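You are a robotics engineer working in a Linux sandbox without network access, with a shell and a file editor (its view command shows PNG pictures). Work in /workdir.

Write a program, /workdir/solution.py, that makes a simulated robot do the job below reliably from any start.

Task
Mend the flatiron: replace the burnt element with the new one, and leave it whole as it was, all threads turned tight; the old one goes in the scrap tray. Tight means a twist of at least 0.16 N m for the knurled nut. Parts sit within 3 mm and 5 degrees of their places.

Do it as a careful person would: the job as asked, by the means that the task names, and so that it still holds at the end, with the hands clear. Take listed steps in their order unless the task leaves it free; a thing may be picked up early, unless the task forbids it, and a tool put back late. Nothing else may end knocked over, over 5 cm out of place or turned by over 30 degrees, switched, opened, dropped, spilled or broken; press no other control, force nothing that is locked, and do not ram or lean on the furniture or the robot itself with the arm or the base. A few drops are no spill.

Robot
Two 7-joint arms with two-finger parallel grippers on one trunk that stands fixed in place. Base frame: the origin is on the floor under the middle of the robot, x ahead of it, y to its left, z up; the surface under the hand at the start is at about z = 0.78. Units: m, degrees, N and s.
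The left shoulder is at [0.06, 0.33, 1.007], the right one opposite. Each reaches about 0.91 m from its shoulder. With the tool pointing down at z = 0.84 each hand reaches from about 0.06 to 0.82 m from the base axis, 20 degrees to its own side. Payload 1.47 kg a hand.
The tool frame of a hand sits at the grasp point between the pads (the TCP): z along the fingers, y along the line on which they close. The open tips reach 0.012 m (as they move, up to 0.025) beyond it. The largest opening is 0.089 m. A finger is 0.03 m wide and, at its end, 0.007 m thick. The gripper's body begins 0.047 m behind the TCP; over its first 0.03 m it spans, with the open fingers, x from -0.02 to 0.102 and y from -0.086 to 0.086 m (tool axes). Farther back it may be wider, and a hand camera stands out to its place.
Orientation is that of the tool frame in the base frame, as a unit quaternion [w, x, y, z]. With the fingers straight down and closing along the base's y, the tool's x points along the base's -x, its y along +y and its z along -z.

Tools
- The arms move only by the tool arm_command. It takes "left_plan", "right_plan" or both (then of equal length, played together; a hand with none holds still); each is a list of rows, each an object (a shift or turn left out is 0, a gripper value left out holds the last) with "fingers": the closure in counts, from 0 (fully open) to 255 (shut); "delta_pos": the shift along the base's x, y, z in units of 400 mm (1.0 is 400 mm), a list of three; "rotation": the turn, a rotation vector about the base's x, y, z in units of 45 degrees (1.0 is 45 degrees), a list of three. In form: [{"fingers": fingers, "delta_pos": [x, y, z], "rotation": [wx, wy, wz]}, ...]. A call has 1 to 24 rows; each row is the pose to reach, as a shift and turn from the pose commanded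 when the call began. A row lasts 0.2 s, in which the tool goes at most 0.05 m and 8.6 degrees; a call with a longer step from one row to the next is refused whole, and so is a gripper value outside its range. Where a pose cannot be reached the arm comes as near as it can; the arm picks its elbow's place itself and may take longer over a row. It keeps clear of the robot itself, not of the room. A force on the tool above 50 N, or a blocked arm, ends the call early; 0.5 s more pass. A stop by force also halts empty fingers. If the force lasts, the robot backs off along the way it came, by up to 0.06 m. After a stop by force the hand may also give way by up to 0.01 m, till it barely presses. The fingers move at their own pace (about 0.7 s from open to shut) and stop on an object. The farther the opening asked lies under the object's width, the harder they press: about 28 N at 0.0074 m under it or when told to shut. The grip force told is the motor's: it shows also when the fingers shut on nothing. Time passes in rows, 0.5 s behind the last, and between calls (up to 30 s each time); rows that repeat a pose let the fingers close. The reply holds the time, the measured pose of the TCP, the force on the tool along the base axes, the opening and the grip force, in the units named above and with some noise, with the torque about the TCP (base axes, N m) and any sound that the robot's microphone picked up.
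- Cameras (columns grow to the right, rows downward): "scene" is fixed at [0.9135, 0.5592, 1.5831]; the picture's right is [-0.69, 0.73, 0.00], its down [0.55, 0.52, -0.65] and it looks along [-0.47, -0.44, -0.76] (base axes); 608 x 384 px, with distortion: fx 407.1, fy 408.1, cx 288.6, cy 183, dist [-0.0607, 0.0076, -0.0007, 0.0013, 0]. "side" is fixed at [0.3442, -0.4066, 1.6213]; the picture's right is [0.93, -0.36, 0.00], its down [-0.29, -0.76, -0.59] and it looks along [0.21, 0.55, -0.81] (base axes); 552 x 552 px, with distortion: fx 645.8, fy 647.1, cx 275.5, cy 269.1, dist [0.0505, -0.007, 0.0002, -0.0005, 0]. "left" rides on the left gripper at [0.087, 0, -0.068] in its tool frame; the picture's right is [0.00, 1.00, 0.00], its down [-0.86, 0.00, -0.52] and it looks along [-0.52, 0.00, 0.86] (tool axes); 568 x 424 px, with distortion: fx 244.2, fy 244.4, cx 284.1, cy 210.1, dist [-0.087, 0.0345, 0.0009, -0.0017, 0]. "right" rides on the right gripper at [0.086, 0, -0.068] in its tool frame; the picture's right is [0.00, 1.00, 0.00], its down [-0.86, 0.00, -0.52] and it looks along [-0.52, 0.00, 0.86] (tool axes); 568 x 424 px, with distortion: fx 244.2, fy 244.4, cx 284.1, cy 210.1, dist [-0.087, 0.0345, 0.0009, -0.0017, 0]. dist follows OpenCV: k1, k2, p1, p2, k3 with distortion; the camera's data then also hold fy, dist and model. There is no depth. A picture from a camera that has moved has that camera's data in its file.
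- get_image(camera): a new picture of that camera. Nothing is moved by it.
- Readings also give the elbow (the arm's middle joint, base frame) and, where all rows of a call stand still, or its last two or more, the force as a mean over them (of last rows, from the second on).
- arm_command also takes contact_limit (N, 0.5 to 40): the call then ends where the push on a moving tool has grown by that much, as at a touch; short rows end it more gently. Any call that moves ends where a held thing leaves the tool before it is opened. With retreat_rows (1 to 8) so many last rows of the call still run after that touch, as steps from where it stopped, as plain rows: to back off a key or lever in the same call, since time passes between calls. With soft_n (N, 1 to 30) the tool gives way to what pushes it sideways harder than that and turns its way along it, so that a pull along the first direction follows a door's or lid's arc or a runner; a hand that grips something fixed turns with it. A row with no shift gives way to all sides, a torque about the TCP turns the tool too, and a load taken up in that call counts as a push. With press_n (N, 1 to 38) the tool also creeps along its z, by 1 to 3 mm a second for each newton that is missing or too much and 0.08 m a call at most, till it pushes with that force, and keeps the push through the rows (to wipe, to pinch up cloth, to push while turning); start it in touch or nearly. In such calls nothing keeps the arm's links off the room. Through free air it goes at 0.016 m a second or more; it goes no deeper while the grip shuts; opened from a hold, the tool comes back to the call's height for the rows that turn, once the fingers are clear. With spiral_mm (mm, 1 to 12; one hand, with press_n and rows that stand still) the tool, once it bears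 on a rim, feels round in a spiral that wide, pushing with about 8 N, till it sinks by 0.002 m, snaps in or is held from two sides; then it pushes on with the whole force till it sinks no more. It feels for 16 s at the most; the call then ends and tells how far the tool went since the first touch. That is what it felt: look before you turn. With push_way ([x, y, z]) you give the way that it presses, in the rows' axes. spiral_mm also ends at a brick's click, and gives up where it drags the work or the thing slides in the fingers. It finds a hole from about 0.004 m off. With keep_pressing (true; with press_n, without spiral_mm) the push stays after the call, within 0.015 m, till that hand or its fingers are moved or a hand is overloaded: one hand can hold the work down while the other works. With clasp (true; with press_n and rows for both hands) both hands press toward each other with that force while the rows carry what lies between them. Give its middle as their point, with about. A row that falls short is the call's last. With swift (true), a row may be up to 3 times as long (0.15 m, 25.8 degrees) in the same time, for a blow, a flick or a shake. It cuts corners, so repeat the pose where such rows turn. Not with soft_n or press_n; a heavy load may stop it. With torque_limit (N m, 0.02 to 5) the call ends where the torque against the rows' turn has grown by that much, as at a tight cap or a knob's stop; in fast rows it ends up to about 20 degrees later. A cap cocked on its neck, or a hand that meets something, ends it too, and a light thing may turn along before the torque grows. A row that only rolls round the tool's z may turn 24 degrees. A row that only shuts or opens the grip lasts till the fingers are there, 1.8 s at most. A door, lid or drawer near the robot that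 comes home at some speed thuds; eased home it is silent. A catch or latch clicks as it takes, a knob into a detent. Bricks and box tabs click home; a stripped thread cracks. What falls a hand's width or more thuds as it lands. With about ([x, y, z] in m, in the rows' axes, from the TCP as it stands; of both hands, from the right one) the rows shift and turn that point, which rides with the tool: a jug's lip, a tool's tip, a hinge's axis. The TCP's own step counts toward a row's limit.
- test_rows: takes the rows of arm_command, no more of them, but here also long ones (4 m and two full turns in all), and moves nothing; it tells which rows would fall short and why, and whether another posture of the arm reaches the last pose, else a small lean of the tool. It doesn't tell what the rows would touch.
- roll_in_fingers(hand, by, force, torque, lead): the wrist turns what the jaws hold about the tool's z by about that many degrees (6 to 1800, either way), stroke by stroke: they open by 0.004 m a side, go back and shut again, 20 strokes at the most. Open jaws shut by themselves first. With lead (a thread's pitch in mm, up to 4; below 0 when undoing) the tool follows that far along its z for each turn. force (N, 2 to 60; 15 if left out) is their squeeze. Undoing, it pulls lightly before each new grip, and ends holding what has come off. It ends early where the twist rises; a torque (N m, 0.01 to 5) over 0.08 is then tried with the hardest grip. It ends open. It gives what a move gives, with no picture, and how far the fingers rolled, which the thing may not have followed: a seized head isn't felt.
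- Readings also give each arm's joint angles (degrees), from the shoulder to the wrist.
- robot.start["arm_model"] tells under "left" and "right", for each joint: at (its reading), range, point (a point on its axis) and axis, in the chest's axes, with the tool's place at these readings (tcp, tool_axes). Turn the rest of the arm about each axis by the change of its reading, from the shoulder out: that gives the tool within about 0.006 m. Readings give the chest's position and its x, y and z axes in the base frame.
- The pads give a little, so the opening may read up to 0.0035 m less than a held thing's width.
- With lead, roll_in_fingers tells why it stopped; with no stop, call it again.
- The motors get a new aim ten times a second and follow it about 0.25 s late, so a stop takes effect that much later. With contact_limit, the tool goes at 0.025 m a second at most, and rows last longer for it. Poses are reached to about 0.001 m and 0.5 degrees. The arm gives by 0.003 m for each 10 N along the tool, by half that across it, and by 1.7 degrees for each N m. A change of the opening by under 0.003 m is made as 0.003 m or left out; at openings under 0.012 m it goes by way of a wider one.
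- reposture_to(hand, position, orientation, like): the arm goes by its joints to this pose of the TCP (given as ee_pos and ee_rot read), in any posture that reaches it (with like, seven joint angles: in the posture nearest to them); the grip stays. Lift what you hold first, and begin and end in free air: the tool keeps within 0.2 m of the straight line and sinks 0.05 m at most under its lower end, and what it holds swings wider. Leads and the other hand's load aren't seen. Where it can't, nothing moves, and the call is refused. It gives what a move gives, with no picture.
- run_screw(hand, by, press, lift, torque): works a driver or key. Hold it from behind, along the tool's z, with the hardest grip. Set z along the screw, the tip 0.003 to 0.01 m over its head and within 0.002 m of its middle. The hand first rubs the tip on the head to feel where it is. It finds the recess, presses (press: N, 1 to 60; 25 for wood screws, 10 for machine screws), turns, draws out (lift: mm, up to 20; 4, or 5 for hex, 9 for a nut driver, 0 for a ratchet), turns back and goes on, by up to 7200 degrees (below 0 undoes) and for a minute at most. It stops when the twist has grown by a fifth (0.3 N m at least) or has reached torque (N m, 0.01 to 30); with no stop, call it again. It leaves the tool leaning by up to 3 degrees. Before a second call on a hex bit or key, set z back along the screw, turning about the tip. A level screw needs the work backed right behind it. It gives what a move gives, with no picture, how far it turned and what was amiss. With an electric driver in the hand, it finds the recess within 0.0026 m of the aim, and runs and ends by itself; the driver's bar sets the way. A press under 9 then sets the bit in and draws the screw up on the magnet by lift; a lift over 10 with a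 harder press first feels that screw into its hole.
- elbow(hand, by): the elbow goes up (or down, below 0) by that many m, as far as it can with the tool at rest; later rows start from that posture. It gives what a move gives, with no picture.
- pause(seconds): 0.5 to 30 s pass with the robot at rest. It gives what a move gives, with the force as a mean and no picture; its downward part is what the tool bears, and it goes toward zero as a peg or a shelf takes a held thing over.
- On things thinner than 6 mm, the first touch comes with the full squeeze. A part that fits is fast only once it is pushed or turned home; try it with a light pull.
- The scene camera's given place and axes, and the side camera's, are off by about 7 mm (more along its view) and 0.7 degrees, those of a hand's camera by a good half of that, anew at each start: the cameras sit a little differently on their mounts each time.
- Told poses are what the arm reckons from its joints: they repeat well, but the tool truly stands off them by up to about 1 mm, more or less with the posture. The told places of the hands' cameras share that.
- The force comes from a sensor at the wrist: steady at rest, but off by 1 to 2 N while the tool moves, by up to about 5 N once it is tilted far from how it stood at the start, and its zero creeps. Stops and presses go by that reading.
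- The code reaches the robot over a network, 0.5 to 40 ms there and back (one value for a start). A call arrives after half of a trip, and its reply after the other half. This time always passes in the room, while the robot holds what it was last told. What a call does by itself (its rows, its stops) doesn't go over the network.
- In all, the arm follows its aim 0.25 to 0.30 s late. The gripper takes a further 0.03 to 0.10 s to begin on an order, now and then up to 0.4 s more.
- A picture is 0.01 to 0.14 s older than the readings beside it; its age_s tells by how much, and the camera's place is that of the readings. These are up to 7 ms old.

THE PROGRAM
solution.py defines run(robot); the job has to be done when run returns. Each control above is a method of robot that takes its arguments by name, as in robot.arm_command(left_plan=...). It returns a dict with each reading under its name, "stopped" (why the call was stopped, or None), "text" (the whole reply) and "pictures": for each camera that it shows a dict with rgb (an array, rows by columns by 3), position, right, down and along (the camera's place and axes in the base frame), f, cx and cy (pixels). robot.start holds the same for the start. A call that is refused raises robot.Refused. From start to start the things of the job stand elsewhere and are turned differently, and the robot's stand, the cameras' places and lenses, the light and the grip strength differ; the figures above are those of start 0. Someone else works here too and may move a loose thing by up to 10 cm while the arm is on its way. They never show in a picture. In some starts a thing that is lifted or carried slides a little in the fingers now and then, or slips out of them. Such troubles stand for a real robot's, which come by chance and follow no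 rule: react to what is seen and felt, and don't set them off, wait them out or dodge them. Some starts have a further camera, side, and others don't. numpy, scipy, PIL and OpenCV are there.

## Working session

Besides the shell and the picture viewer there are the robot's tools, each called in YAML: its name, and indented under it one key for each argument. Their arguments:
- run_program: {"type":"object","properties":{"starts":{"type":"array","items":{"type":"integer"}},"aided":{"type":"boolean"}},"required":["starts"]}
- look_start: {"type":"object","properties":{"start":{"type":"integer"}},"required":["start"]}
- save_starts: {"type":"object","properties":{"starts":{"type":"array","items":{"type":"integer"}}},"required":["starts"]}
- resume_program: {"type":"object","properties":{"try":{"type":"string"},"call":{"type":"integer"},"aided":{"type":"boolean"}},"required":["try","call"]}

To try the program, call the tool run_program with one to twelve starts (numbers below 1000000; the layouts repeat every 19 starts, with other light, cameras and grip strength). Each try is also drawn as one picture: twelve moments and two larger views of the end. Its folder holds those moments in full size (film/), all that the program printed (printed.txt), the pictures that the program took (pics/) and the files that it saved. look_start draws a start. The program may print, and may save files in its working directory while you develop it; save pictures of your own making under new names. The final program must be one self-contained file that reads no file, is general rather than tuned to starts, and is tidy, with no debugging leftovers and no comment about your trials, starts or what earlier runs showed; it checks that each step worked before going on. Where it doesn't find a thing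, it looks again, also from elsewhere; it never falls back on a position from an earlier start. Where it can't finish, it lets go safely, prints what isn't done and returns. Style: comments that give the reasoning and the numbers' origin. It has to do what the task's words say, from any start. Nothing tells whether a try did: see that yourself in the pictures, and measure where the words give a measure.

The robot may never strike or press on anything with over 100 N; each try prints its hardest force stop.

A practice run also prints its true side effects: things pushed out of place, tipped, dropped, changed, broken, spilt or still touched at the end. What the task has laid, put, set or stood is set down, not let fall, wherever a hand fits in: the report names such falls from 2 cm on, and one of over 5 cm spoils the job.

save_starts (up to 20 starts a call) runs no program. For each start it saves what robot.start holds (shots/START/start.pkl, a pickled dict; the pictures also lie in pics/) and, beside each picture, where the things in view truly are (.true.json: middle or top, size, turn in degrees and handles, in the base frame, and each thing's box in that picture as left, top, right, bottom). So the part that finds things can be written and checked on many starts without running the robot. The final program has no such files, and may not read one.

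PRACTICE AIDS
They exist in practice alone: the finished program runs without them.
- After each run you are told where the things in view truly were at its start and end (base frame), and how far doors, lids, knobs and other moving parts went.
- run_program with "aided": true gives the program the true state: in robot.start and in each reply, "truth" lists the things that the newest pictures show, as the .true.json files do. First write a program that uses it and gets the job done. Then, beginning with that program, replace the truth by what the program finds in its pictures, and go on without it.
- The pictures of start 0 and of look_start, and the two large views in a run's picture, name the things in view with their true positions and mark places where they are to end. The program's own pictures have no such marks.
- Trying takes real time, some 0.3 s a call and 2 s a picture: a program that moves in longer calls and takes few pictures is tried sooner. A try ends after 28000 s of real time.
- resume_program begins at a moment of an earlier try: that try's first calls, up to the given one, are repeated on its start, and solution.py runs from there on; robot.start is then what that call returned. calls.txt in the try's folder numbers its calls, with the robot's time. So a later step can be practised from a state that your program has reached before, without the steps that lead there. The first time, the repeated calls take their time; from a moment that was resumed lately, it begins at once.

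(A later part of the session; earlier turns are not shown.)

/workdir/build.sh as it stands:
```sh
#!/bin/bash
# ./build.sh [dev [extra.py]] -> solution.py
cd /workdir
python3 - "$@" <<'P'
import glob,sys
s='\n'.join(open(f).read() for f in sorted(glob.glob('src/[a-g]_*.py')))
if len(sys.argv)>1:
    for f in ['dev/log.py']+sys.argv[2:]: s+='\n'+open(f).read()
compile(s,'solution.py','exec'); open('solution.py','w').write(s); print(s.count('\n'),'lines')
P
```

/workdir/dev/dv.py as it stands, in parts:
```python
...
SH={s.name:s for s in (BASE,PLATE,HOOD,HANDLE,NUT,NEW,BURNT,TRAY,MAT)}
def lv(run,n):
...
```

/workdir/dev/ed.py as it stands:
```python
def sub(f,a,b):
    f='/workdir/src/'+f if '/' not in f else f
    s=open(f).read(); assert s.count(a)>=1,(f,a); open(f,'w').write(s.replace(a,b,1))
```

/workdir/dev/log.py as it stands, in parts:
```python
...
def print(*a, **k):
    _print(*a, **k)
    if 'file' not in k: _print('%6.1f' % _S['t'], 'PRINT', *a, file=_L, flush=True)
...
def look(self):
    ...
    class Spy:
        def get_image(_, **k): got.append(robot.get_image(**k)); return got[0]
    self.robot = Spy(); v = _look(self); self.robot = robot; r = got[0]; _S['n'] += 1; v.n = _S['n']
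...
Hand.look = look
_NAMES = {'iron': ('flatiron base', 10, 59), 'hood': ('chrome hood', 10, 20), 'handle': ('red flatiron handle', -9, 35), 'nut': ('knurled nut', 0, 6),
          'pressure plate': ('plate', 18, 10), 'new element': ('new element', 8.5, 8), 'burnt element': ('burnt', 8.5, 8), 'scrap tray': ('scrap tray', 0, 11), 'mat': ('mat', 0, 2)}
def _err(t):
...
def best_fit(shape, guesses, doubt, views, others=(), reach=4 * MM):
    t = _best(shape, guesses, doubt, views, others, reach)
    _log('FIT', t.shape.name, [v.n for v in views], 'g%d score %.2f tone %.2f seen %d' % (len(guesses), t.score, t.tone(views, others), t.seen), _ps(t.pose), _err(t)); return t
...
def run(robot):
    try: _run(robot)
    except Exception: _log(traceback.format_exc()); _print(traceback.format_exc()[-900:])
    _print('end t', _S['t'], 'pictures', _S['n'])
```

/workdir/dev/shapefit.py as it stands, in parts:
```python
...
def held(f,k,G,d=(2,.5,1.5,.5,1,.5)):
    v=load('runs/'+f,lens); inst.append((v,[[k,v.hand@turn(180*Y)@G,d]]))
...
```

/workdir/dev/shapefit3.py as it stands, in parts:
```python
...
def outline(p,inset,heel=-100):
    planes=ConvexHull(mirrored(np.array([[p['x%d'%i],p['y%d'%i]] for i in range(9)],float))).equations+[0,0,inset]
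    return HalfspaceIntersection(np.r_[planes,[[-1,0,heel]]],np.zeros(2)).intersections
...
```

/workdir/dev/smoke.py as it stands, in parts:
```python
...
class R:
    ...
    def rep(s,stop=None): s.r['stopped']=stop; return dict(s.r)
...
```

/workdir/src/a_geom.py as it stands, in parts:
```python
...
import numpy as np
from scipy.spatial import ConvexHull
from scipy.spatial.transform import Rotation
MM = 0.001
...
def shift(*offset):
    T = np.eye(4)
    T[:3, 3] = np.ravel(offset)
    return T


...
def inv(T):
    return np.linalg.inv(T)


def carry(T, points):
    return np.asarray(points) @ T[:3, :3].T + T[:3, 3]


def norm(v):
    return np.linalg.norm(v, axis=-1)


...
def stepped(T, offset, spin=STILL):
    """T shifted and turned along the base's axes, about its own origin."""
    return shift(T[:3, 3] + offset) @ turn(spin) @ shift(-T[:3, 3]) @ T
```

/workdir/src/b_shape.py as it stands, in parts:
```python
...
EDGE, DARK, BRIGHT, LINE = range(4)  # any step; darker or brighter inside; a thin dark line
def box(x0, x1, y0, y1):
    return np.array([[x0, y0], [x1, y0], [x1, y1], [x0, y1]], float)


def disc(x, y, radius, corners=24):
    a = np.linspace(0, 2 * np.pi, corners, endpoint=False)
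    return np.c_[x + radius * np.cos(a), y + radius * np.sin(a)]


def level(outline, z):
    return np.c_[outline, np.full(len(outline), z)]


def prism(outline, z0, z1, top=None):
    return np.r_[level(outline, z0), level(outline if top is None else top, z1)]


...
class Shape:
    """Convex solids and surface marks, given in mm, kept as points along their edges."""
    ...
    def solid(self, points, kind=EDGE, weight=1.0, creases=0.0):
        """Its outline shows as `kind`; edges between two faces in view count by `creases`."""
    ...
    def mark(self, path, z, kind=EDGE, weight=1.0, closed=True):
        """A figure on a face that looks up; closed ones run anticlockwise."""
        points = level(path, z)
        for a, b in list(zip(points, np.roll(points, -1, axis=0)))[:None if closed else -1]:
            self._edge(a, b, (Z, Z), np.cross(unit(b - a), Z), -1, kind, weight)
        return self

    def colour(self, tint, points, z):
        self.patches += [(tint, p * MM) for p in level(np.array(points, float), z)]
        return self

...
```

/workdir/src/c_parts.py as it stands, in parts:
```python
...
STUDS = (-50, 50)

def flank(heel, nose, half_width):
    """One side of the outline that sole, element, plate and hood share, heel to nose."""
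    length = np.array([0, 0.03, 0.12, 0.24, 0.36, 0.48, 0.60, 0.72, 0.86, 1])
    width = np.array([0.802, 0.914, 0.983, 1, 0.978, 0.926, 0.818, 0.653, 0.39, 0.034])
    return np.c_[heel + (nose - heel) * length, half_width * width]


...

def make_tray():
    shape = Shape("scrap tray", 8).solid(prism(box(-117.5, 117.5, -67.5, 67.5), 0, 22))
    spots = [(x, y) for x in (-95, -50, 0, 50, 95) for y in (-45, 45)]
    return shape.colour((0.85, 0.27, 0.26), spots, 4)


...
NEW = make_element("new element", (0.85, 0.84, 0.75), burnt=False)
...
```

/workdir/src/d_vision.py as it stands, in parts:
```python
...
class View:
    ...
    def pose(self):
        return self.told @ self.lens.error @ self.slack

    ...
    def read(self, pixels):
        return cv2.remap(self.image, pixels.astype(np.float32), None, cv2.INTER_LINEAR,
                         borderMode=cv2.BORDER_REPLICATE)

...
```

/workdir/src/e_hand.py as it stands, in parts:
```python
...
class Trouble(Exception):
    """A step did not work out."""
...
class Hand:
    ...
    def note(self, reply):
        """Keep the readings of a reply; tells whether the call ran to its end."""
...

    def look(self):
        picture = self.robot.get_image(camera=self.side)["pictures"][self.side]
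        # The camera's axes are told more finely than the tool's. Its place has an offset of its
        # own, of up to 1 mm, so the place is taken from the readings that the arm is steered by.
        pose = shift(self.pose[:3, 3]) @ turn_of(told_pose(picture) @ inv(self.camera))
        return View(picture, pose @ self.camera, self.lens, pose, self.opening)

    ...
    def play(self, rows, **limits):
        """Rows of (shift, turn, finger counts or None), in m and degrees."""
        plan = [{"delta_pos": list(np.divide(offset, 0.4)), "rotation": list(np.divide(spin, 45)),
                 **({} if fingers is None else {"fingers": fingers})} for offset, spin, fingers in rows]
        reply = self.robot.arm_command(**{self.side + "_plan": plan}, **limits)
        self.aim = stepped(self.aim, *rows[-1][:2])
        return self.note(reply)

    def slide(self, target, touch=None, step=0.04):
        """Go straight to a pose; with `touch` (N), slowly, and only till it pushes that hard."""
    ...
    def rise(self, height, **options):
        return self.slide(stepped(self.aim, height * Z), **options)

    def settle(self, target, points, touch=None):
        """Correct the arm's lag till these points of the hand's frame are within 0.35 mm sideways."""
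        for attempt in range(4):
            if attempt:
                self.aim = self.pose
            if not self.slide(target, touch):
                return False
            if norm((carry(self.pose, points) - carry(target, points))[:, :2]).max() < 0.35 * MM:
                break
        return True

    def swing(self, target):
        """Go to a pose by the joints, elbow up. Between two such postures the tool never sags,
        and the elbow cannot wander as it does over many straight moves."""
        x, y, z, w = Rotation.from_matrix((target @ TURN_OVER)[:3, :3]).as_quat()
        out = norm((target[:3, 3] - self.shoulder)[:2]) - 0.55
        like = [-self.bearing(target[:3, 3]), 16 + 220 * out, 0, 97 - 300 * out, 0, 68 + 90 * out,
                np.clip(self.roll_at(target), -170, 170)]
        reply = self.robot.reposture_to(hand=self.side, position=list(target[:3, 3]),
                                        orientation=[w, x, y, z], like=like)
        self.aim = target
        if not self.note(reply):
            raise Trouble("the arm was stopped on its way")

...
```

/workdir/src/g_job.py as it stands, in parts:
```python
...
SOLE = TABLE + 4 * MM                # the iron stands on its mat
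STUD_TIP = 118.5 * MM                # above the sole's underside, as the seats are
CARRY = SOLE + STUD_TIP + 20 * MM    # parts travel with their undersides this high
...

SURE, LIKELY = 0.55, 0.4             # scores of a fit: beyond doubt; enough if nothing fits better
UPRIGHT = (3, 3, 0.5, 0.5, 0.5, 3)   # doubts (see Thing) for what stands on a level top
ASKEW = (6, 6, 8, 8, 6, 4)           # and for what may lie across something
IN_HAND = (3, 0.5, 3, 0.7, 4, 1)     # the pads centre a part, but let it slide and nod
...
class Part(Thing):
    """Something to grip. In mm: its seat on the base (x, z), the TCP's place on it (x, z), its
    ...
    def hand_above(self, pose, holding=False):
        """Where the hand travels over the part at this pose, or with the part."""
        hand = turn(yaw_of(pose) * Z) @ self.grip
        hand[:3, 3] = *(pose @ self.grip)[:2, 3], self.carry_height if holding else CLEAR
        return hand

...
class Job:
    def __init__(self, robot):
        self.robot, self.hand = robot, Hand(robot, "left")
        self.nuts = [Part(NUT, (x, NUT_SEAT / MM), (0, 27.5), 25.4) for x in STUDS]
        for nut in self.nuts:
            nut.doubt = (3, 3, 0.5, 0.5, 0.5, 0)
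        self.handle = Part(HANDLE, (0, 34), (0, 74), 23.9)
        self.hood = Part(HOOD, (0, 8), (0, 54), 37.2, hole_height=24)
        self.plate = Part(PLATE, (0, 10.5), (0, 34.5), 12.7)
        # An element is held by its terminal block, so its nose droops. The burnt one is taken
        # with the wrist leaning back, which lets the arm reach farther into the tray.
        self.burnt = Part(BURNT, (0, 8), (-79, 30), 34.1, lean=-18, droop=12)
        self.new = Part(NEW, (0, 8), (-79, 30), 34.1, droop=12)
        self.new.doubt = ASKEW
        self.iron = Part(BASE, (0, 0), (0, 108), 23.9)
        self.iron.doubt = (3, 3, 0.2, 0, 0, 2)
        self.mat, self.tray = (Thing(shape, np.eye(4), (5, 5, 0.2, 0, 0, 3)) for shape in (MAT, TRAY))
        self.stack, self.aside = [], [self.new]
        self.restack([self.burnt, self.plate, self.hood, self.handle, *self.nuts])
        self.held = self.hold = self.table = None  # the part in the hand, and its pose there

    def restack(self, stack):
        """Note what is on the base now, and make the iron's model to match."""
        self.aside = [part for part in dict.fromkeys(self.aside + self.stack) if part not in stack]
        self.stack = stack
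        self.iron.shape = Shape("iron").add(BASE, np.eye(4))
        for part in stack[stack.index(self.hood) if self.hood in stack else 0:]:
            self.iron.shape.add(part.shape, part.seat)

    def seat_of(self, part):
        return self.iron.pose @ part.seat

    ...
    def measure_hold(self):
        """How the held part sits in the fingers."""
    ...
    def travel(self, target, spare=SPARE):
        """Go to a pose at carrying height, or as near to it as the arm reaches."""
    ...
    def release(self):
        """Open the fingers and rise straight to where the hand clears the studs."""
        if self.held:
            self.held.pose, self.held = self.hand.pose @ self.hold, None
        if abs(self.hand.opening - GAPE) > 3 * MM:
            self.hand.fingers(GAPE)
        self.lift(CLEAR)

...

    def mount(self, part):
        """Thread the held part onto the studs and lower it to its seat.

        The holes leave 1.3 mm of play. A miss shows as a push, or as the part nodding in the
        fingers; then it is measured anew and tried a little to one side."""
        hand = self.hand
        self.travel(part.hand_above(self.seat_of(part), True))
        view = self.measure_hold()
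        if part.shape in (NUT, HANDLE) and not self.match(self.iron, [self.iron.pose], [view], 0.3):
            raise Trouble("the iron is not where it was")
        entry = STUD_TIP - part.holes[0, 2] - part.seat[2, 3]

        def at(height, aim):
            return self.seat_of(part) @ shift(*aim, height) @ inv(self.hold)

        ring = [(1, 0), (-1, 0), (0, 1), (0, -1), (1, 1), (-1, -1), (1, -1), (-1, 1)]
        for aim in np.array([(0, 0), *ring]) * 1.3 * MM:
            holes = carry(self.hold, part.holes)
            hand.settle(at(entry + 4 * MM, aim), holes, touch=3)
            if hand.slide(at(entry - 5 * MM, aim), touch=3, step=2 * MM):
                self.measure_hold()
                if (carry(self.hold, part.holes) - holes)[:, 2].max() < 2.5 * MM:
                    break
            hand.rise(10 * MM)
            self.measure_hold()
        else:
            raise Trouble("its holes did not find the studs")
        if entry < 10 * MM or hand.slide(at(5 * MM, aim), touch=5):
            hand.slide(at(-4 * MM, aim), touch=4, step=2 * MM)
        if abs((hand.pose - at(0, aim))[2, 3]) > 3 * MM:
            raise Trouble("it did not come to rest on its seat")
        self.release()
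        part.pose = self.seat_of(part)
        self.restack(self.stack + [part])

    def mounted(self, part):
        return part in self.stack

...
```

```bash
cd /workdir && cp -r src dev/src_013 && python3 - <<'E'
import sys; sys.path.insert(0,'dev')
from ed import sub
s=open('src/c_parts.py').read()
a=s.index('def flank'); b=s.index('def make_tray')
s=s[:a]+'''def outline(inset=0.0, heel=-90.0):
    """The sole's outline, drawn in all round and cut off at the heel; the parts above share it."""
    side = np.array([[-90, 44], [-83.8, 49.8], [-60, 53.4], [-30, 53.9], [4.5, 50.5], [34, 43.2],
                     [63.4, 31], [89, 16.4], [108.5, 2]])
    lines = ConvexHull(np.r_[side, side * [1, -1]]).equations + [0, 0, inset]
    return HalfspaceIntersection(np.r_[lines, [[-1, 0, heel]]], np.zeros(2)).intersections


def make_base():
    shape = Shape("base").solid(prism(outline(), 0, 8), creases=1)
    for x in STUDS:
        shape.solid(prism(disc(x, 0, 2.6, 12), 8, 118), weight=0.4)
    return shape.colour((0.8, 0.8, 0.8), [(-85, 25), (-85, -25), (-40, 50), (-40, -50), (103, 0)], 8)


def make_element(name, colour, burnt):
    rim = outline(6.8)
    side = np.array(sorted(rim[rim[:, 1] > 0].tolist()))
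    shape = Shape(name).solid(prism(rim, 0, 2.5))
    shape.solid(prism(box(-80.9, -66.2, -16.8, 16.8), 2.5, 16), creases=1)
    for x in STUDS:
        shape.mark(disc(x, 0, 3.2, 12), 2.5, DARK, 3)
    for y in (-1, 1):
        shape.mark(disc(-74, 9 * y, 3, 8), 16.5, weight=1.5)
        for x in -59.3 + 5.52 * np.arange(25):  # the turns of the wire, a little aslant
            end = np.interp(x, *side.T) - 5.5
            slant = 0.03 * (end - 9)
            if not (burnt and y < 0 and -12 < x < 22):  # where the scorch covers them
                shape.mark([[x + slant, 9 * y], [x - slant, end * y]], 2.5, LINE, 0.25, closed=False)
    return shape.colour(colour, [(-72, 30), (-72, -30), (-25, 0), (0, 0), (25, 0), (80, 0)], 2.5)


def make_plate():
    shape = Shape("pressure plate").solid(prism(outline(8.8, heel=-62), 0, 6), DARK)
    shape.solid(prism(box(-34.4, 34.4, -6.3, 6.3), 6, 20.3), weight=0.3, creases=1)
    for x in STUDS:
        shape.mark(disc(x, 0, 3.3, 12), 6, weight=2)
    spots = [(x, y) for x in (-50, -15, 20) for y in (-30, 30)] + [(70, 0)]
    return shape.colour((0.35, 0.34, 0.34), spots, 6)


def make_hood():
    shell = np.r_[level(outline(0.3), 0), level(outline(2.6), 23), level(outline(3.9), 26)]
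    shape = Shape("hood").solid(shell, weight=0.7).solid(prism(disc(0, 0, 18.9), 26, 40), DARK)
    for x in STUDS:
        shape.mark(disc(x, 0, 3.3, 12), 26, weight=2)
    return shape.colour((0.33, 0.33, 0.34), disc(0, 0, 15, 6), 40)


def make_handle():
    shape = Shape("handle", 3)
    for x in STUDS:
        shape.solid(prism(disc(x, 0, 12.9), 0, 70), creases=1).mark(disc(x, 0, 5, 12), 70, DARK, 2)
    shape.solid(np.r_[prism(box(-45, 45, -11.3, 11.3), 53, 66), prism(box(-45, 45, -8.5, 8.5), 50, 68.7)])
    shape.solid(prism(box(-81, -55, -11.6, 11.6), 15, 37.6))  # the socket, and its two pins
    for y in (-6, 6):
        shape.solid(prism(disc(y, 26.4, 2, 8), -89.7, -78)[:, [2, 0, 1]])
    red = (0.52, 0.24, 0.24)
    return shape.colour(red, [(-25, 0), (0, 0), (25, 0)], 69).colour(red, [(-73, 0)], 37.6)


def make_nut():
    shape = Shape("nut", 2).solid(prism(disc(0, 0, 13.2), 0, 12), creases=1)
    shape.mark(disc(0, 0, 3.6, 12), 12, weight=1.5)
    return shape.colour((0.62, 0.52, 0.24), disc(0, 0, 8.5, 6), 12)


'''+s[b:]
open('src/c_parts.py','w').write(s)
sub('a_geom.py','import ConvexHull','import ConvexHull, HalfspaceIntersection')
sub('e_hand.py','''    def look(self):
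''','''    def look(self):
        self.note(self.robot.pause(seconds=0.5))  # a picture is up to 0.14 s old: let the arm settle
''')
s=open('src/e_hand.py').read(); a=s.index('    def settle'); b=s.index('    def swing')
s=s[:a]+'''    def settle(self, target, touch):
        """Go to a pose, and take out most of the lag if it is more than the arm's smallest step."""
        self.slide(target, touch)
        lag = (self.pose - target)[:3, 3]
        if norm(lag[:2]) > 0.6 * MM:
            self.aim = stepped(self.aim, 0.7 * lag)
            self.slide(target, touch)

    def sink(self, height, touch, step=5 * MM):
        """Go straight down to a height, or till something bears the tool. A stop lets the arm
        give way, so what merely binds on a stud's flank comes free and the way is taken up again."""
        while True:
            start = self.pose[2, 3]
            if self.rise(height - self.aim[2, 3], touch=touch, step=step):
                return True
            if self.pose[2, 3] > start - 1 * MM:
                return False

'''+s[b:]
open('src/e_hand.py','w').write(s)
s=open('src/g_job.py').read(); a=s.index('    def mount('); b=s.index('    def mounted')
s=s[:a]+'''    def mount(self, part):
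        """Thread the held part onto the studs and lower it to its seat.

        The holes leave 1 mm of play. A miss shows as a push, or as the part nodding in the
        fingers; then it is measured anew and tried a little to one side."""
        hand, seat = self.hand, self.seat_of(part)
        self.travel(part.hand_above(seat, True))
        self.measure_hold()
        entry = STUD_TIP - part.holes[0, 2] - part.seat[2, 3]
        push = 3 if part is self.new else 6

        def height(above_seat):
            return (seat @ inv(self.hold))[2, 3] + above_seat

        for aim in AIMS:
            holes = carry(self.hold, part.holes)
            hand.settle(seat @ shift(*aim, entry + 4 * MM) @ inv(self.hold), touch=3)
            if hand.sink(height(entry - 5 * MM), push, step=2 * MM):
                self.measure_hold()
                if (carry(self.hold, part.holes) - holes)[:, 2].max() < 2.5 * MM:
                    break
            hand.rise(height(entry + 5 * MM) - hand.aim[2, 3])
            self.measure_hold()
        else:
            raise Trouble("its holes did not find the studs")
        if entry < 10 * MM or hand.sink(height(5 * MM), 6):
            hand.sink(height(-4 * MM), 4, step=2 * MM)
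        if abs(hand.pose[2, 3] - height(0)) > 3 * MM:
            raise Trouble("it did not come to rest on its seat")
        self.release()
        part.pose = seat
        self.restack(self.stack + [part])

'''+s[b:]
open('src/g_job.py','w').write(s)
sub('g_job.py','''
SURE, LIKELY''','''
# Where holes are tried round the studs, nearest first: a honeycomb as fine as their play.
AIMS = sorted((np.array([i + j / 2, j * 0.866]) * 1.3 * MM for i in range(-2, 3) for j in range(-2, 3)
               if abs(i + j) <= 2), key=lambda aim: norm(aim * [1, 1.1]))

SURE, LIKELY''')
sub('g_job.py','Part(NEW, (0, 8), (-79, 30), 34.1, droop=12)','Part(NEW, (0, 8), (-81, 30), 34.1, lean=-5, droop=12)')
sub('g_job.py','''so its nose droops. The burnt one is taken
        # with the wrist leaning back, which lets the arm reach farther into the tray.''','''so its nose droops. The wrist leans back, to
        # clear the rear stud; more for the burnt one, so that the arm reaches farther into the tray.''')
sub('g_job.py','STUD_TIP = 118.5 * MM ','STUD_TIP = 118 * MM   ')
sub('/workdir/dev/log.py',"'handle': ('red flatiron handle', -9, 35)","'handle': ('red flatiron handle', -9.5, 35)")
sub('/workdir/dev/log.py',"('flatiron base', 10, 59), 'hood': ('chrome hood', 10, 20)","('flatiron base', 9.5, 59), 'hood': ('chrome hood', 9.5, 20)")
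sub('/workdir/dev/log.py',"'pressure plate': ('plate', 18, 10)","'pressure plate': ('plate', 17.5, 10)")
sub('/workdir/dev/log.py',"def get_image(_, **k)","pause = robot.pause\n        def get_image(_, **k)")
sub('/workdir/dev/smoke.py',"    def get_image","    def pause(s,seconds): return s.rep()\n    def get_image")
E
cat > dev/t9.py <<'E'
# re-fit logged single views with the present models; error vs truth in the part's own axes
exec(open('dev/dv.py').read())
import re,collections
N={'iron': ('flatiron base', 9.5, 59), 'hood': ('chrome hood', 9.5, 20), 'handle': ('red flatiron handle', -9.5, 35), 'nut': ('knurled nut', 0, 6),'pressure plate': ('plate', 17.5, 10), 'new element': ('new element', 8.5, 8), 'burnt element': ('burnt', 8.5, 8)}
R=collections.defaultdict(list)
for run in sys.argv[1:]:
    L=open('runs/%s/log.txt'%run).read(); cnt={}
    for m in re.finditer(r'FIT ([a-z ]+) \[(\d+)\] g1 score ([\d.]+) .*?\(([-\d.]+) ([-\d.]+) ([-\d.]+) \| ([-\d.]+) ([-\d.]+) ([-\d.]+)\)',L):
        k,n=m.group(1),int(m.group(2)); x=[float(a) for a in m.groups()[3:]]; T=shift(np.array(x[:3])*MM); T[:3,:3]=Rotation.from_euler('ZYX',x[3:],degrees=True).as_matrix()
        if k not in N: continue
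        v=lv(run,n); held=bool(v.d['held']) and v.d['held'][0]==k
        if k=='iron' and v.d['held']: continue
        key=(k,held,len(v.d['stack']) if k=='iron' else 0); cnt[key]=cnt.get(key,0)+1
        if cnt[key]>3: continue
        if k=='iron': t=best_fit(v.iron.shape,[T],v.iron.doubt,[v])
        elif held: t=best_fit(SH[k],[v.held.pose],{'nut': (3, 0.5, 0.5, 0.3, 1, 0), 'hood': (2, 0.5, 3, 0.7, 4, 4)}.get(k,IN_HAND),[v])
        else: t=best_fit(SH[k],[T],ASKEW if 'element' in k else UPRIGHT,[v])
        nm,x,z=N[k]; c=carry(t.pose,[x*MM,0,z*MM]); u=min([u for u in v.truth if nm in u['name'] and 'centre' in u],key=lambda u:norm(c-u['centre']),default=None)
        if u: R[key].append(np.r_[(c-u['centre'])@t.pose[:3,:3]*1000,t.score])
for k in sorted(R): a=np.array(R[k]); print(k,len(a),'mean',a.mean(0).round(2),'sd',a.std(0).round(2),'min score %.2f'%a[:,3].min())
E
./build.sh dev && python3 dev/t9.py 013_start0 013_start10 && python3 dev/smoke.py 2 | tail -5
```

```text
1429 lines
('burnt element', False, 0) 2 mean [ 0.42 -0.29 -0.32  0.58] sd [0.48 0.82 0.14 0.01] min score 0.57
('burnt element', True, 0) 2 mean [-0.39 -0.45 -0.02  0.58] sd [0.87 0.09 0.13 0.03] min score 0.55
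('handle', False, 0) 6 mean [0.09 0.07 0.75 0.68] sd [0.5  0.09 0.35 0.02] min score 0.65
('handle', True, 0) 6 mean [0.34 0.16 1.06 0.59] sd [0.4  0.3  0.51 0.05] min score 0.54
('hood', False, 0) 4 mean [-0.89 -0.33 -0.63  0.58] sd [0.08 0.6  0.28 0.07] min score 0.51
('hood', True, 0) 6 mean [-0.59 -0.14 -0.3   0.57] sd [0.39 0.17 0.74 0.05] min score 0.50
('iron', False, 0) 5 mean [ 0.02 -1.03  0.08  0.52] sd [0.04 0.32 0.06 0.01] min score 0.51
('iron', False, 1) 6 mean [-1.06 -0.73  0.31  0.67] sd [0.54 0.42 0.15 0.05] min score 0.59
('iron', False, 2) 6 mean [-0.46 -0.52  0.18  0.54] sd [0.73 0.49 0.19 0.04] min score 0.49
('iron', False, 3) 6 mean [-0.59 -0.23 -0.14  0.64] sd [0.27 0.35 0.11 0.03] min score 0.60
('iron', False, 4) 4 mean [-0.58 -0.26 -0.12  0.62] sd [0.23 0.11 0.14 0.01] min score 0.61
('iron', False, 5) 4 mean [-0.18  0.1  -0.11  0.64] sd [0.28 0.41 0.11 0.01] min score 0.62
('iron', False, 6) 6 mean [-0.49 -0.08 -0.03  0.63] sd [0.45 0.36 0.19 0.01] min score 0.62
('new element', False, 0) 5 mean [0.45 0.5  0.37 0.78] sd [0.23 0.28 0.64 0.01] min score 0.78
('new element', True, 0) 5 mean [0.43 0.29 0.12 0.53] sd [0.78 0.29 0.42 0.02] min score 0.52
('nut', False, 0) 5 mean [-0.17 -0.43 -0.05  0.72] sd [0.2  0.5  0.21 0.02] min score 0.69
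('nut', True, 0) 5 mean [-1.04 -0.17 -0.23  0.73] sd [0.74 0.33 0.31 0.02] min score 0.70
('pressure plate', False, 0) 4 mean [-0.81 -0.1  -0.5   0.78] sd [0.23 0.28 0.05 0.01] min score 0.76
('pressure plate', True, 0) 6 mean [ 0.6  -0.3  -1.16  0.74] sd [0.45 0.23 0.6  0.02] min score 0.70
new element: it did not come to rest on its seat
  grasp new element 501 s spare 0.020
new element: it did not come to rest on its seat
Stopped: the new element could not be put in its place. Not done: fitting the new element, fitting the pressure plate, fitting the hood, fitting the handle, screwing a nut on, screwing a nut on.
547.7999999999995 55
```

```bash
cd /workdir
cat > dev/sm.sh <<'E'
#!/bin/bash
# sm.sh run... : per-run summary of mounts (tries), troubles, hunts
for r in "$@"; do echo "== $r: $(tail -1 /workdir/runs/$r/log.txt | cut -c1-7)s"
awk '/MOUNT/{if(f)printf "%s:%d ",nm,n; f=1;n=-1;nm=$3} /MEASURE_HOLD/{if(f)n++} /RELEASE|PRINT/{if(f)printf "%s:%d ",nm,n; f=0} END{print ""}' /workdir/runs/$r/log.txt
grep -E "PRINT|HUNT|Error|sound|heard|short" /workdir/runs/$r/log.txt | sed -E 's/ +/ /g; s/\. \(.*\]//' | cut -c1-150 | head -12
grep -E "tz" /workdir/runs/$r/log.txt > /dev/null; awk '/TIGHTEN/{f=1;s=""} f&&/ tz /{for(i=1;i<NF;i++)if($i=="tz")s=s" "$(i+1)} f&&/=>/{print "tz" s; f=0}' /workdir/runs/$r/log.txt | cut -c1-170
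done
E
chmod +x dev/sm.sh; dev/sm.sh 013_start0 013_start1
```

```text
== 013_start0:  920.9 s
new:1 new:1 new:1 pressure:1 hood:1 handle:2 handle:1 nut:3 nut:1 
 396.5 PRINT new element: it did not come to rest on its seat
 461.3 PRINT new element: it did not come to rest on its seat
 505.8 PRINT new element: it slipped out of the fingers
 670.3 PRINT handle: it did not come to rest on its seat
 918.5 PRINT The flatiron is mended, and the burnt element is in the scrap tray.
tz -0.04 0.04 -0.03 0.19
tz -0.04 -0.05 0.14 0.19
== 013_start1:  716.0 s
new:1 pressure:1 hood:1 handle:1 nut:3 nut:1 
 713.2 PRINT The flatiron is mended, and the burnt element is in the scrap tray.
tz -0.01 0.06 0.01 0.19 0.26
tz -0.01 0.11 0.11 0.15 0.17 0.15 0.1 0.04 0.06 0.2
```

run_program:
  starts: [2,6,5,7]
  aided: true

```text
start 2: the program ran to its end; ended at 11 s after 3 calls; force stops 0; side effects: none; picture: runs/015_start2/film.png
truly, at the start (base frame, m): flatiron base middle [0.731, 0.202, 0.843], turned -93.0 degrees; new element middle [0.702, 0.558, 0.804], turned 164.0 degrees; chrome hood middle [0.731, 0.202, 0.812], turned -93.0 degrees; red flatiron handle middle [0.732, 0.221, 0.853], turned -93.0 degrees; knurled nut middle [0.734, 0.261, 0.894], turned -93.0 degrees; knurled nut middle [0.729, 0.161, 0.894], turned -93.0 degrees; scrap top [0.692, -0.136, 0.784], turned -76.0 degrees; scrap tray middle [0.692, -0.136, 0.791], turned -76.0 degrees
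truly, at the end (base frame, m): flatiron base middle [0.731, 0.202, 0.843], turned -93.0 degrees; new element middle [0.702, 0.558, 0.804], turned 164.0 degrees; chrome hood middle [0.731, 0.202, 0.812], turned -93.0 degrees; red flatiron handle middle [0.732, 0.221, 0.853], turned -93.0 degrees; knurled nut middle [0.734, 0.261, 0.894], turned -93.0 degrees; knurled nut middle [0.729, 0.161, 0.894], turned -93.0 degrees; scrap top [0.692, -0.136, 0.784], turned -76.0 degrees; element rest middle [0.705, 0.49, 0.788], turned -118.0 degrees
py", line 1349, in run
    steps[0][1]()
    ~~~~~~~~~~~^^
  File "solution.py", line 1415, in g
    r = f(self, *a, **k)
  File "solution.py", line 1307, in prepare
    views = self.calibrate()
  File "solution.py", line 1415, in g
    r = f(self, *a, **k)
  File "solution.py", line 976, in calibrate
    views = self.survey(turned)
  File "solution.py", line 940, in survey
    views.append(self.hand.look())
                 ~~~~~~~~~~~~~~^^
  File "solution.py", line 1390, in look
    self.robot = Spy(); v = _look(self); self.robot = robot; r = got[0]; _S['n'] += 1; v.n = _S['n']
                            ~~~~~^^^^^^
  File "solution.py", line 612, in look
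    self.note(self.robot.pause(seconds=0.5))  # a picture is up to 0.14 s old: let the arm settle
              ~~~~~~~~~~~~~~~~^^^^^^^^^^^^^
TypeError: Robot.__getattr__.<locals>.call() takes 0 positional arguments but 1 was given

end t 10.9 pictures 0

start 6: the program ran to its end; ended at 11 s after 3 calls; force stops 0; side effects: none; picture: runs/015_start6/film.png
truly, at the start (base frame, m): flatiron base middle [0.712, 0.124, 0.843], turned -100.0 degrees; new element middle [0.737, 0.375, 0.804], turned -126.0 degrees; chrome hood middle [0.712, 0.124, 0.812], turned -100.0 degrees; red flatiron handle middle [0.715, 0.143, 0.853], turned -100.0 degrees; knurled nut middle [0.722, 0.183, 0.894], turned -100.0 degrees; knurled nut middle [0.705, 0.084, 0.894], turned -100.0 degrees; scrap top [0.741, -0.152, 0.784], turned -90.0 degrees; grey silicone mat middle [0.712, 0.124, 0.782], turned -100.0 degrees
truly, at the end (base frame, m): flatiron base middle [0.712, 0.124, 0.843], turned -100.0 degrees; new element middle [0.737, 0.375, 0.804], turned -126.0 degrees; chrome hood middle [0.712, 0.124, 0.812], turned -100.0 degrees; red flatiron handle middle [0.715, 0.143, 0.853], turned -100.0 degrees; knurled nut middle [0.722, 0.183, 0.894], turned -100.0 degrees; knurled nut middle [0.705, 0.084, 0.894], turned -100.0 degrees; scrap top [0.741, -0.152, 0.784], turned -90.0 degrees; element rest middle [0.761, 0.427, 0.788], turned -92.0 degrees
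py", line 1349, in run
    steps[0][1]()
    ~~~~~~~~~~~^^
  File "solution.py", line 1415, in g
    r = f(self, *a, **k)
  File "solution.py", line 1307, in prepare
    views = self.calibrate()
  File "solution.py", line 1415, in g
    r = f(self, *a, **k)
  File "solution.py", line 976, in calibrate
    views = self.survey(turned)
  File "solution.py", line 940, in survey
    views.append(self.hand.look())
                 ~~~~~~~~~~~~~~^^
  File "solution.py", line 1390, in look
    self.robot = Spy(); v = _look(self); self.robot = robot; r = got[0]; _S['n'] += 1; v.n = _S['n']
                            ~~~~~^^^^^^
  File "solution.py", line 612, in look
    self.note(self.robot.pause(seconds=0.5))  # a picture is up to 0.14 s old: let the arm settle
              ~~~~~~~~~~~~~~~~^^^^^^^^^^^^^
TypeError: Robot.__getattr__.<locals>.call() takes 0 positional arguments but 1 was given

end t 10.7 pictures 0

start 5: the program ran to its end; ended at 11 s after 3 calls; force stops 0; side effects: none; picture: runs/015_start5/film.png
truly, at the start (base frame, m): flatiron base middle [0.641, 0.145, 0.843], turned -61.0 degrees; new element middle [0.641, 0.389, 0.805], turned -32.0 degrees; chrome hood middle [0.641, 0.145, 0.812], turned -61.0 degrees; red flatiron handle middle [0.632, 0.161, 0.853], turned -61.0 degrees; knurled nut middle [0.613, 0.197, 0.894], turned -61.0 degrees; knurled nut middle [0.661, 0.109, 0.894], turned -61.0 degrees; scrap top [0.655, -0.186, 0.784], turned -82.0 degrees; scrap tray middle [0.655, -0.186, 0.791], turned -82.0 degrees
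truly, at the end (base frame, m): flatiron base middle [0.641, 0.145, 0.843], turned -61.0 degrees; new element middle [0.641, 0.389, 0.805], turned -32.0 degrees; chrome hood middle [0.641, 0.145, 0.812], turned -61.0 degrees; red flatiron handle middle [0.632, 0.161, 0.853], turned -61.0 degrees; knurled nut middle [0.613, 0.197, 0.894], turned -61.0 degrees; knurled nut middle [0.661, 0.109, 0.894], turned -61.0 degrees; scrap top [0.655, -0.186, 0.784], turned -82.0 degrees; element rest middle [0.646, 0.423, 0.788], turned -79.0 degrees
py", line 1349, in run
    steps[0][1]()
    ~~~~~~~~~~~^^
  File "solution.py", line 1415, in g
    r = f(self, *a, **k)
  File "solution.py", line 1307, in prepare
    views = self.calibrate()
  File "solution.py", line 1415, in g
    r = f(self, *a, **k)
  File "solution.py", line 976, in calibrate
    views = self.survey(turned)
  File "solution.py", line 940, in survey
    views.append(self.hand.look())
                 ~~~~~~~~~~~~~~^^
  File "solution.py", line 1390, in look
    self.robot = Spy(); v = _look(self); self.robot = robot; r = got[0]; _S['n'] += 1; v.n = _S['n']
                            ~~~~~^^^^^^
  File "solution.py", line 612, in look
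    self.note(self.robot.pause(seconds=0.5))  # a picture is up to 0.14 s old: let the arm settle
              ~~~~~~~~~~~~~~~~^^^^^^^^^^^^^
TypeError: Robot.__getattr__.<locals>.call() takes 0 positional arguments but 1 was given

end t 10.7 pictures 0

start 7: the program ran to its end; ended at 5 s after 3 calls; force stops 0; side effects: none; picture: runs/015_start7/film.png
truly, at the start (base frame, m): flatiron base middle [0.611, 0.102, 0.843], turned -74.0 degrees; new element middle [0.651, 0.438, 0.8], turned 149.0 degrees; chrome hood middle [0.611, 0.102, 0.812], turned -74.0 degrees; red flatiron handle middle [0.606, 0.12, 0.853], turned -74.0 degrees; knurled nut middle [0.595, 0.159, 0.894], turned -74.0 degrees; knurled nut middle [0.623, 0.063, 0.894], turned -74.0 degrees; scrap top [0.641, -0.238, 0.784], turned -85.0 degrees; grey silicone mat middle [0.611, 0.102, 0.782], turned -74.0 degrees; scrap tray middle [0.641, -0.238, 0.791], turned -85.0 degrees
truly, at the end (base frame, m): flatiron base middle [0.611, 0.102, 0.843], turned -74.0 degrees; new element middle [0.651, 0.438, 0.8], turned 149.0 degrees; chrome hood middle [0.611, 0.102, 0.812], turned -74.0 degrees; red flatiron handle middle [0.606, 0.12, 0.853], turned -74.0 degrees; knurled nut middle [0.595, 0.159, 0.894], turned -74.0 degrees; knurled nut middle [0.623, 0.063, 0.894], turned -74.0 degrees; scrap top [0.641, -0.238, 0.784], turned -85.0 degrees; element rest middle [0.7, 0.416, 0.788], turned -90.0 degrees
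py", line 1349, in run
    steps[0][1]()
    ~~~~~~~~~~~^^
  File "solution.py", line 1415, in g
    r = f(self, *a, **k)
  File "solution.py", line 1307, in prepare
    views = self.calibrate()
  File "solution.py", line 1415, in g
    r = f(self, *a, **k)
  File "solution.py", line 976, in calibrate
    views = self.survey(turned)
  File "solution.py", line 940, in survey
    views.append(self.hand.look())
                 ~~~~~~~~~~~~~~^^
  File "solution.py", line 1390, in look
    self.robot = Spy(); v = _look(self); self.robot = robot; r = got[0]; _S['n'] += 1; v.n = _S['n']
                            ~~~~~^^^^^^
  File "solution.py", line 612, in look
    self.note(self.robot.pause(seconds=0.5))  # a picture is up to 0.14 s old: let the arm settle
              ~~~~~~~~~~~~~~~~^^^^^^^^^^^^^
TypeError: Robot.__getattr__.<locals>.call() takes 0 positional arguments but 1 was given

end t 5.5 pictures 0
```

```bash
cd /workdir && sed -i 's/pause = robot.pause/pause = staticmethod(robot.pause)/; s/_print(traceback.format_exc()\[-900:\])/_print(traceback.format_exc()[-300:])/' dev/log.py && ./build.sh dev
```

```text
1429 lines
```

run_program:
  starts: [2,6,5,7]
  aided: true

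```text
start 2: the program ran to its end; ended at 229 s after 111 calls; force stops 0; side effects: none; picture: runs/016_start2/film.png
truly, at the start (base frame, m): flatiron base middle [0.731, 0.202, 0.843], turned -93.0 degrees; new element middle [0.702, 0.558, 0.804], turned 164.0 degrees; chrome hood middle [0.731, 0.202, 0.812], turned -93.0 degrees; red flatiron handle middle [0.732, 0.221, 0.853], turned -93.0 degrees; knurled nut middle [0.734, 0.261, 0.894], turned -93.0 degrees; knurled nut middle [0.729, 0.161, 0.894], turned -93.0 degrees; scrap top [0.692, -0.136, 0.784], turned -76.0 degrees; scrap tray middle [0.692, -0.136, 0.791], turned -76.0 degrees
truly, at the end (base frame, m): flatiron base middle [0.686, 0.133, 0.843], turned -128.0 degrees; new element middle [0.702, 0.558, 0.804], turned 164.0 degrees; chrome hood middle [0.686, 0.133, 0.812], turned -128.0 degrees; red flatiron handle middle [0.698, 0.148, 0.853], turned -128.0 degrees; knurled nut middle [0.674, 0.042, 0.788], turned 107.0 degrees; knurled nut middle [0.662, 0.101, 0.894], turned -128.0 degrees; scrap top [0.692, -0.136, 0.784], turned -76.0 degrees
truly, parts that move: large fibre router front antenna turns from 4 (shut) to 95 (open) degrees: 4.4 at the start, 4.4 to 4.4 on the way, 4.4 at the end
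nut: something is in the way
nut: something is in the way
nut: something is in the way
nut: something is in the way
nut: something is in the way
nut: something is in the way
Stopped: the nut could not be put in its place. Not done: taking off the nut, taking off the nut, taking off the handle, taking off the hood, taking off the pressure plate, scrapping the burnt element, fitting the new element, fitting the pressure plate, fitting the hood, fitting the handle, screwing a nut on, screwing a nut on.
end t 228.7 pictures 17

start 6: the program ran to its end; ended at 788 s after 479 calls; force stops 0; side effects: none; picture: runs/016_start6/film.png
truly, at the start (base frame, m): flatiron base middle [0.712, 0.124, 0.843], turned -100.0 degrees; new element middle [0.737, 0.375, 0.804], turned -126.0 degrees; chrome hood middle [0.712, 0.124, 0.812], turned -100.0 degrees; red flatiron handle middle [0.715, 0.143, 0.853], turned -100.0 degrees; knurled nut middle [0.722, 0.183, 0.894], turned -100.0 degrees; knurled nut middle [0.705, 0.084, 0.894], turned -100.0 degrees; scrap top [0.741, -0.152, 0.784], turned -90.0 degrees; grey silicone mat middle [0.712, 0.124, 0.782], turned -100.0 degrees
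truly, at the end (base frame, m): flatiron base middle [0.714, 0.175, 0.843], turned -92.0 degrees; new element middle [0.714, 0.176, 0.8], turned -92.0 degrees; chrome hood middle [0.714, 0.175, 0.812], turned -92.0 degrees; red flatiron handle middle [0.715, 0.193, 0.853], turned -92.0 degrees; knurled nut middle [0.744, 0.294, 0.786], turned -78.0 degrees; knurled nut middle [0.674, 0.509, 0.786], turned -127.0 degrees; burnt element middle [0.739, -0.164, 0.792], turned -90.0 degrees; scrap top [0.741, -0.152, 0.784], turned -90.0 degrees
nut: it slipped out of the fingers
nut: it slipped out of the fingers
nut: it did not come to rest on its seat
nut: it caught on something on the way up
nut: it did not come to rest on its seat
nut: it caught on something on the way up
nut: something is in the way
nut: something is in the way
Stopped: the nut could not be put in its place. Not done: screwing a nut on, screwing a nut on.
end t 787.7 pictures 77

start 5: the program ran to its end; ended at 758 s after 462 calls; force stops 0; side effects: none; picture: runs/016_start5/film.png
truly, at the start (base frame, m): flatiron base middle [0.641, 0.145, 0.843], turned -61.0 degrees; new element middle [0.641, 0.389, 0.805], turned -32.0 degrees; chrome hood middle [0.641, 0.145, 0.812], turned -61.0 degrees; red flatiron handle middle [0.632, 0.161, 0.853], turned -61.0 degrees; knurled nut middle [0.613, 0.197, 0.894], turned -61.0 degrees; knurled nut middle [0.661, 0.109, 0.894], turned -61.0 degrees; scrap top [0.655, -0.186, 0.784], turned -82.0 degrees; scrap tray middle [0.655, -0.186, 0.791], turned -82.0 degrees
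truly, at the end (base frame, m): flatiron base middle [0.641, 0.145, 0.843], turned -62.0 degrees; new element middle [0.642, 0.145, 0.8], turned -62.0 degrees; chrome hood middle [0.642, 0.144, 0.812], turned -61.0 degrees; red flatiron handle middle [0.632, 0.162, 0.853], turned -62.0 degrees; knurled nut middle [0.706, 0.282, 0.786], turned 161.0 degrees; knurled nut middle [0.517, 0.156, 0.786], turned 106.0 degrees; burnt element middle [0.657, -0.202, 0.792], turned -82.0 degrees; scrap top [0.655, -0.186, 0.784], turned -82.0 degrees; element rest middle [0.646, 0.423, 0.788], turned -79.0 degrees
truly, parts that move: bit case lid turns from 0 (shut) to 165 (open) degrees: -0 at the start, -0 to -0 on the way, -0 at the end
nut: it did not come to rest on its seat
nut: it did not come to rest on its seat
nut: it did not come to rest on its seat
nut: it did not come to rest on its seat
nut: it did not come to rest on its seat
nut: it did not come to rest on its seat
Stopped: the nut could not be put in its place. Not done: screwing a nut on, screwing a nut on.
end t 758.4 pictures 77

start 7: the program ran to its end; ended at 735 s after 394 calls; force stops 0; side effects: none; picture: runs/016_start7/film.png
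truly, at the start (base frame, m): flatiron base middle [0.611, 0.102, 0.843], turned -74.0 degrees; new element middle [0.651, 0.438, 0.8], turned 149.0 degrees; chrome hood middle [0.611, 0.102, 0.812], turned -74.0 degrees; red flatiron handle middle [0.606, 0.12, 0.853], turned -74.0 degrees; knurled nut middle [0.595, 0.159, 0.894], turned -74.0 degrees; knurled nut middle [0.623, 0.063, 0.894], turned -74.0 degrees; scrap top [0.641, -0.238, 0.784], turned -85.0 degrees; grey silicone mat middle [0.611, 0.102, 0.782], turned -74.0 degrees; scrap tray middle [0.641, -0.238, 0.791], turned -85.0 degrees
truly, at the end (base frame, m): flatiron base middle [0.612, 0.103, 0.843], turned -74.0 degrees; new element middle [0.612, 0.103, 0.8], turned -74.0 degrees; chrome hood middle [0.613, 0.102, 0.812], turned -74.0 degrees; red flatiron handle middle [0.608, 0.121, 0.853], turned -74.0 degrees; knurled nut middle [0.596, 0.16, 0.894], turned 127.0 degrees; knurled nut middle [0.624, 0.064, 0.894], turned 134.0 degrees; burnt element middle [0.644, -0.255, 0.792], turned -85.0 degrees; scrap top [0.641, -0.238, 0.784], turned -85.0 degrees; element rest middle [0.7, 0.416, 0.788], turned -90.0 degrees
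truly, parts that move: large fibre router front antenna turns from 4 (shut) to 95 (open) degrees: 4.4 at the start, 4.4 to 4.4 on the way, 4.4 at the end
The flatiron is mended, and the burnt element is in the scrap tray.
end t 734.9 pictures 59
```

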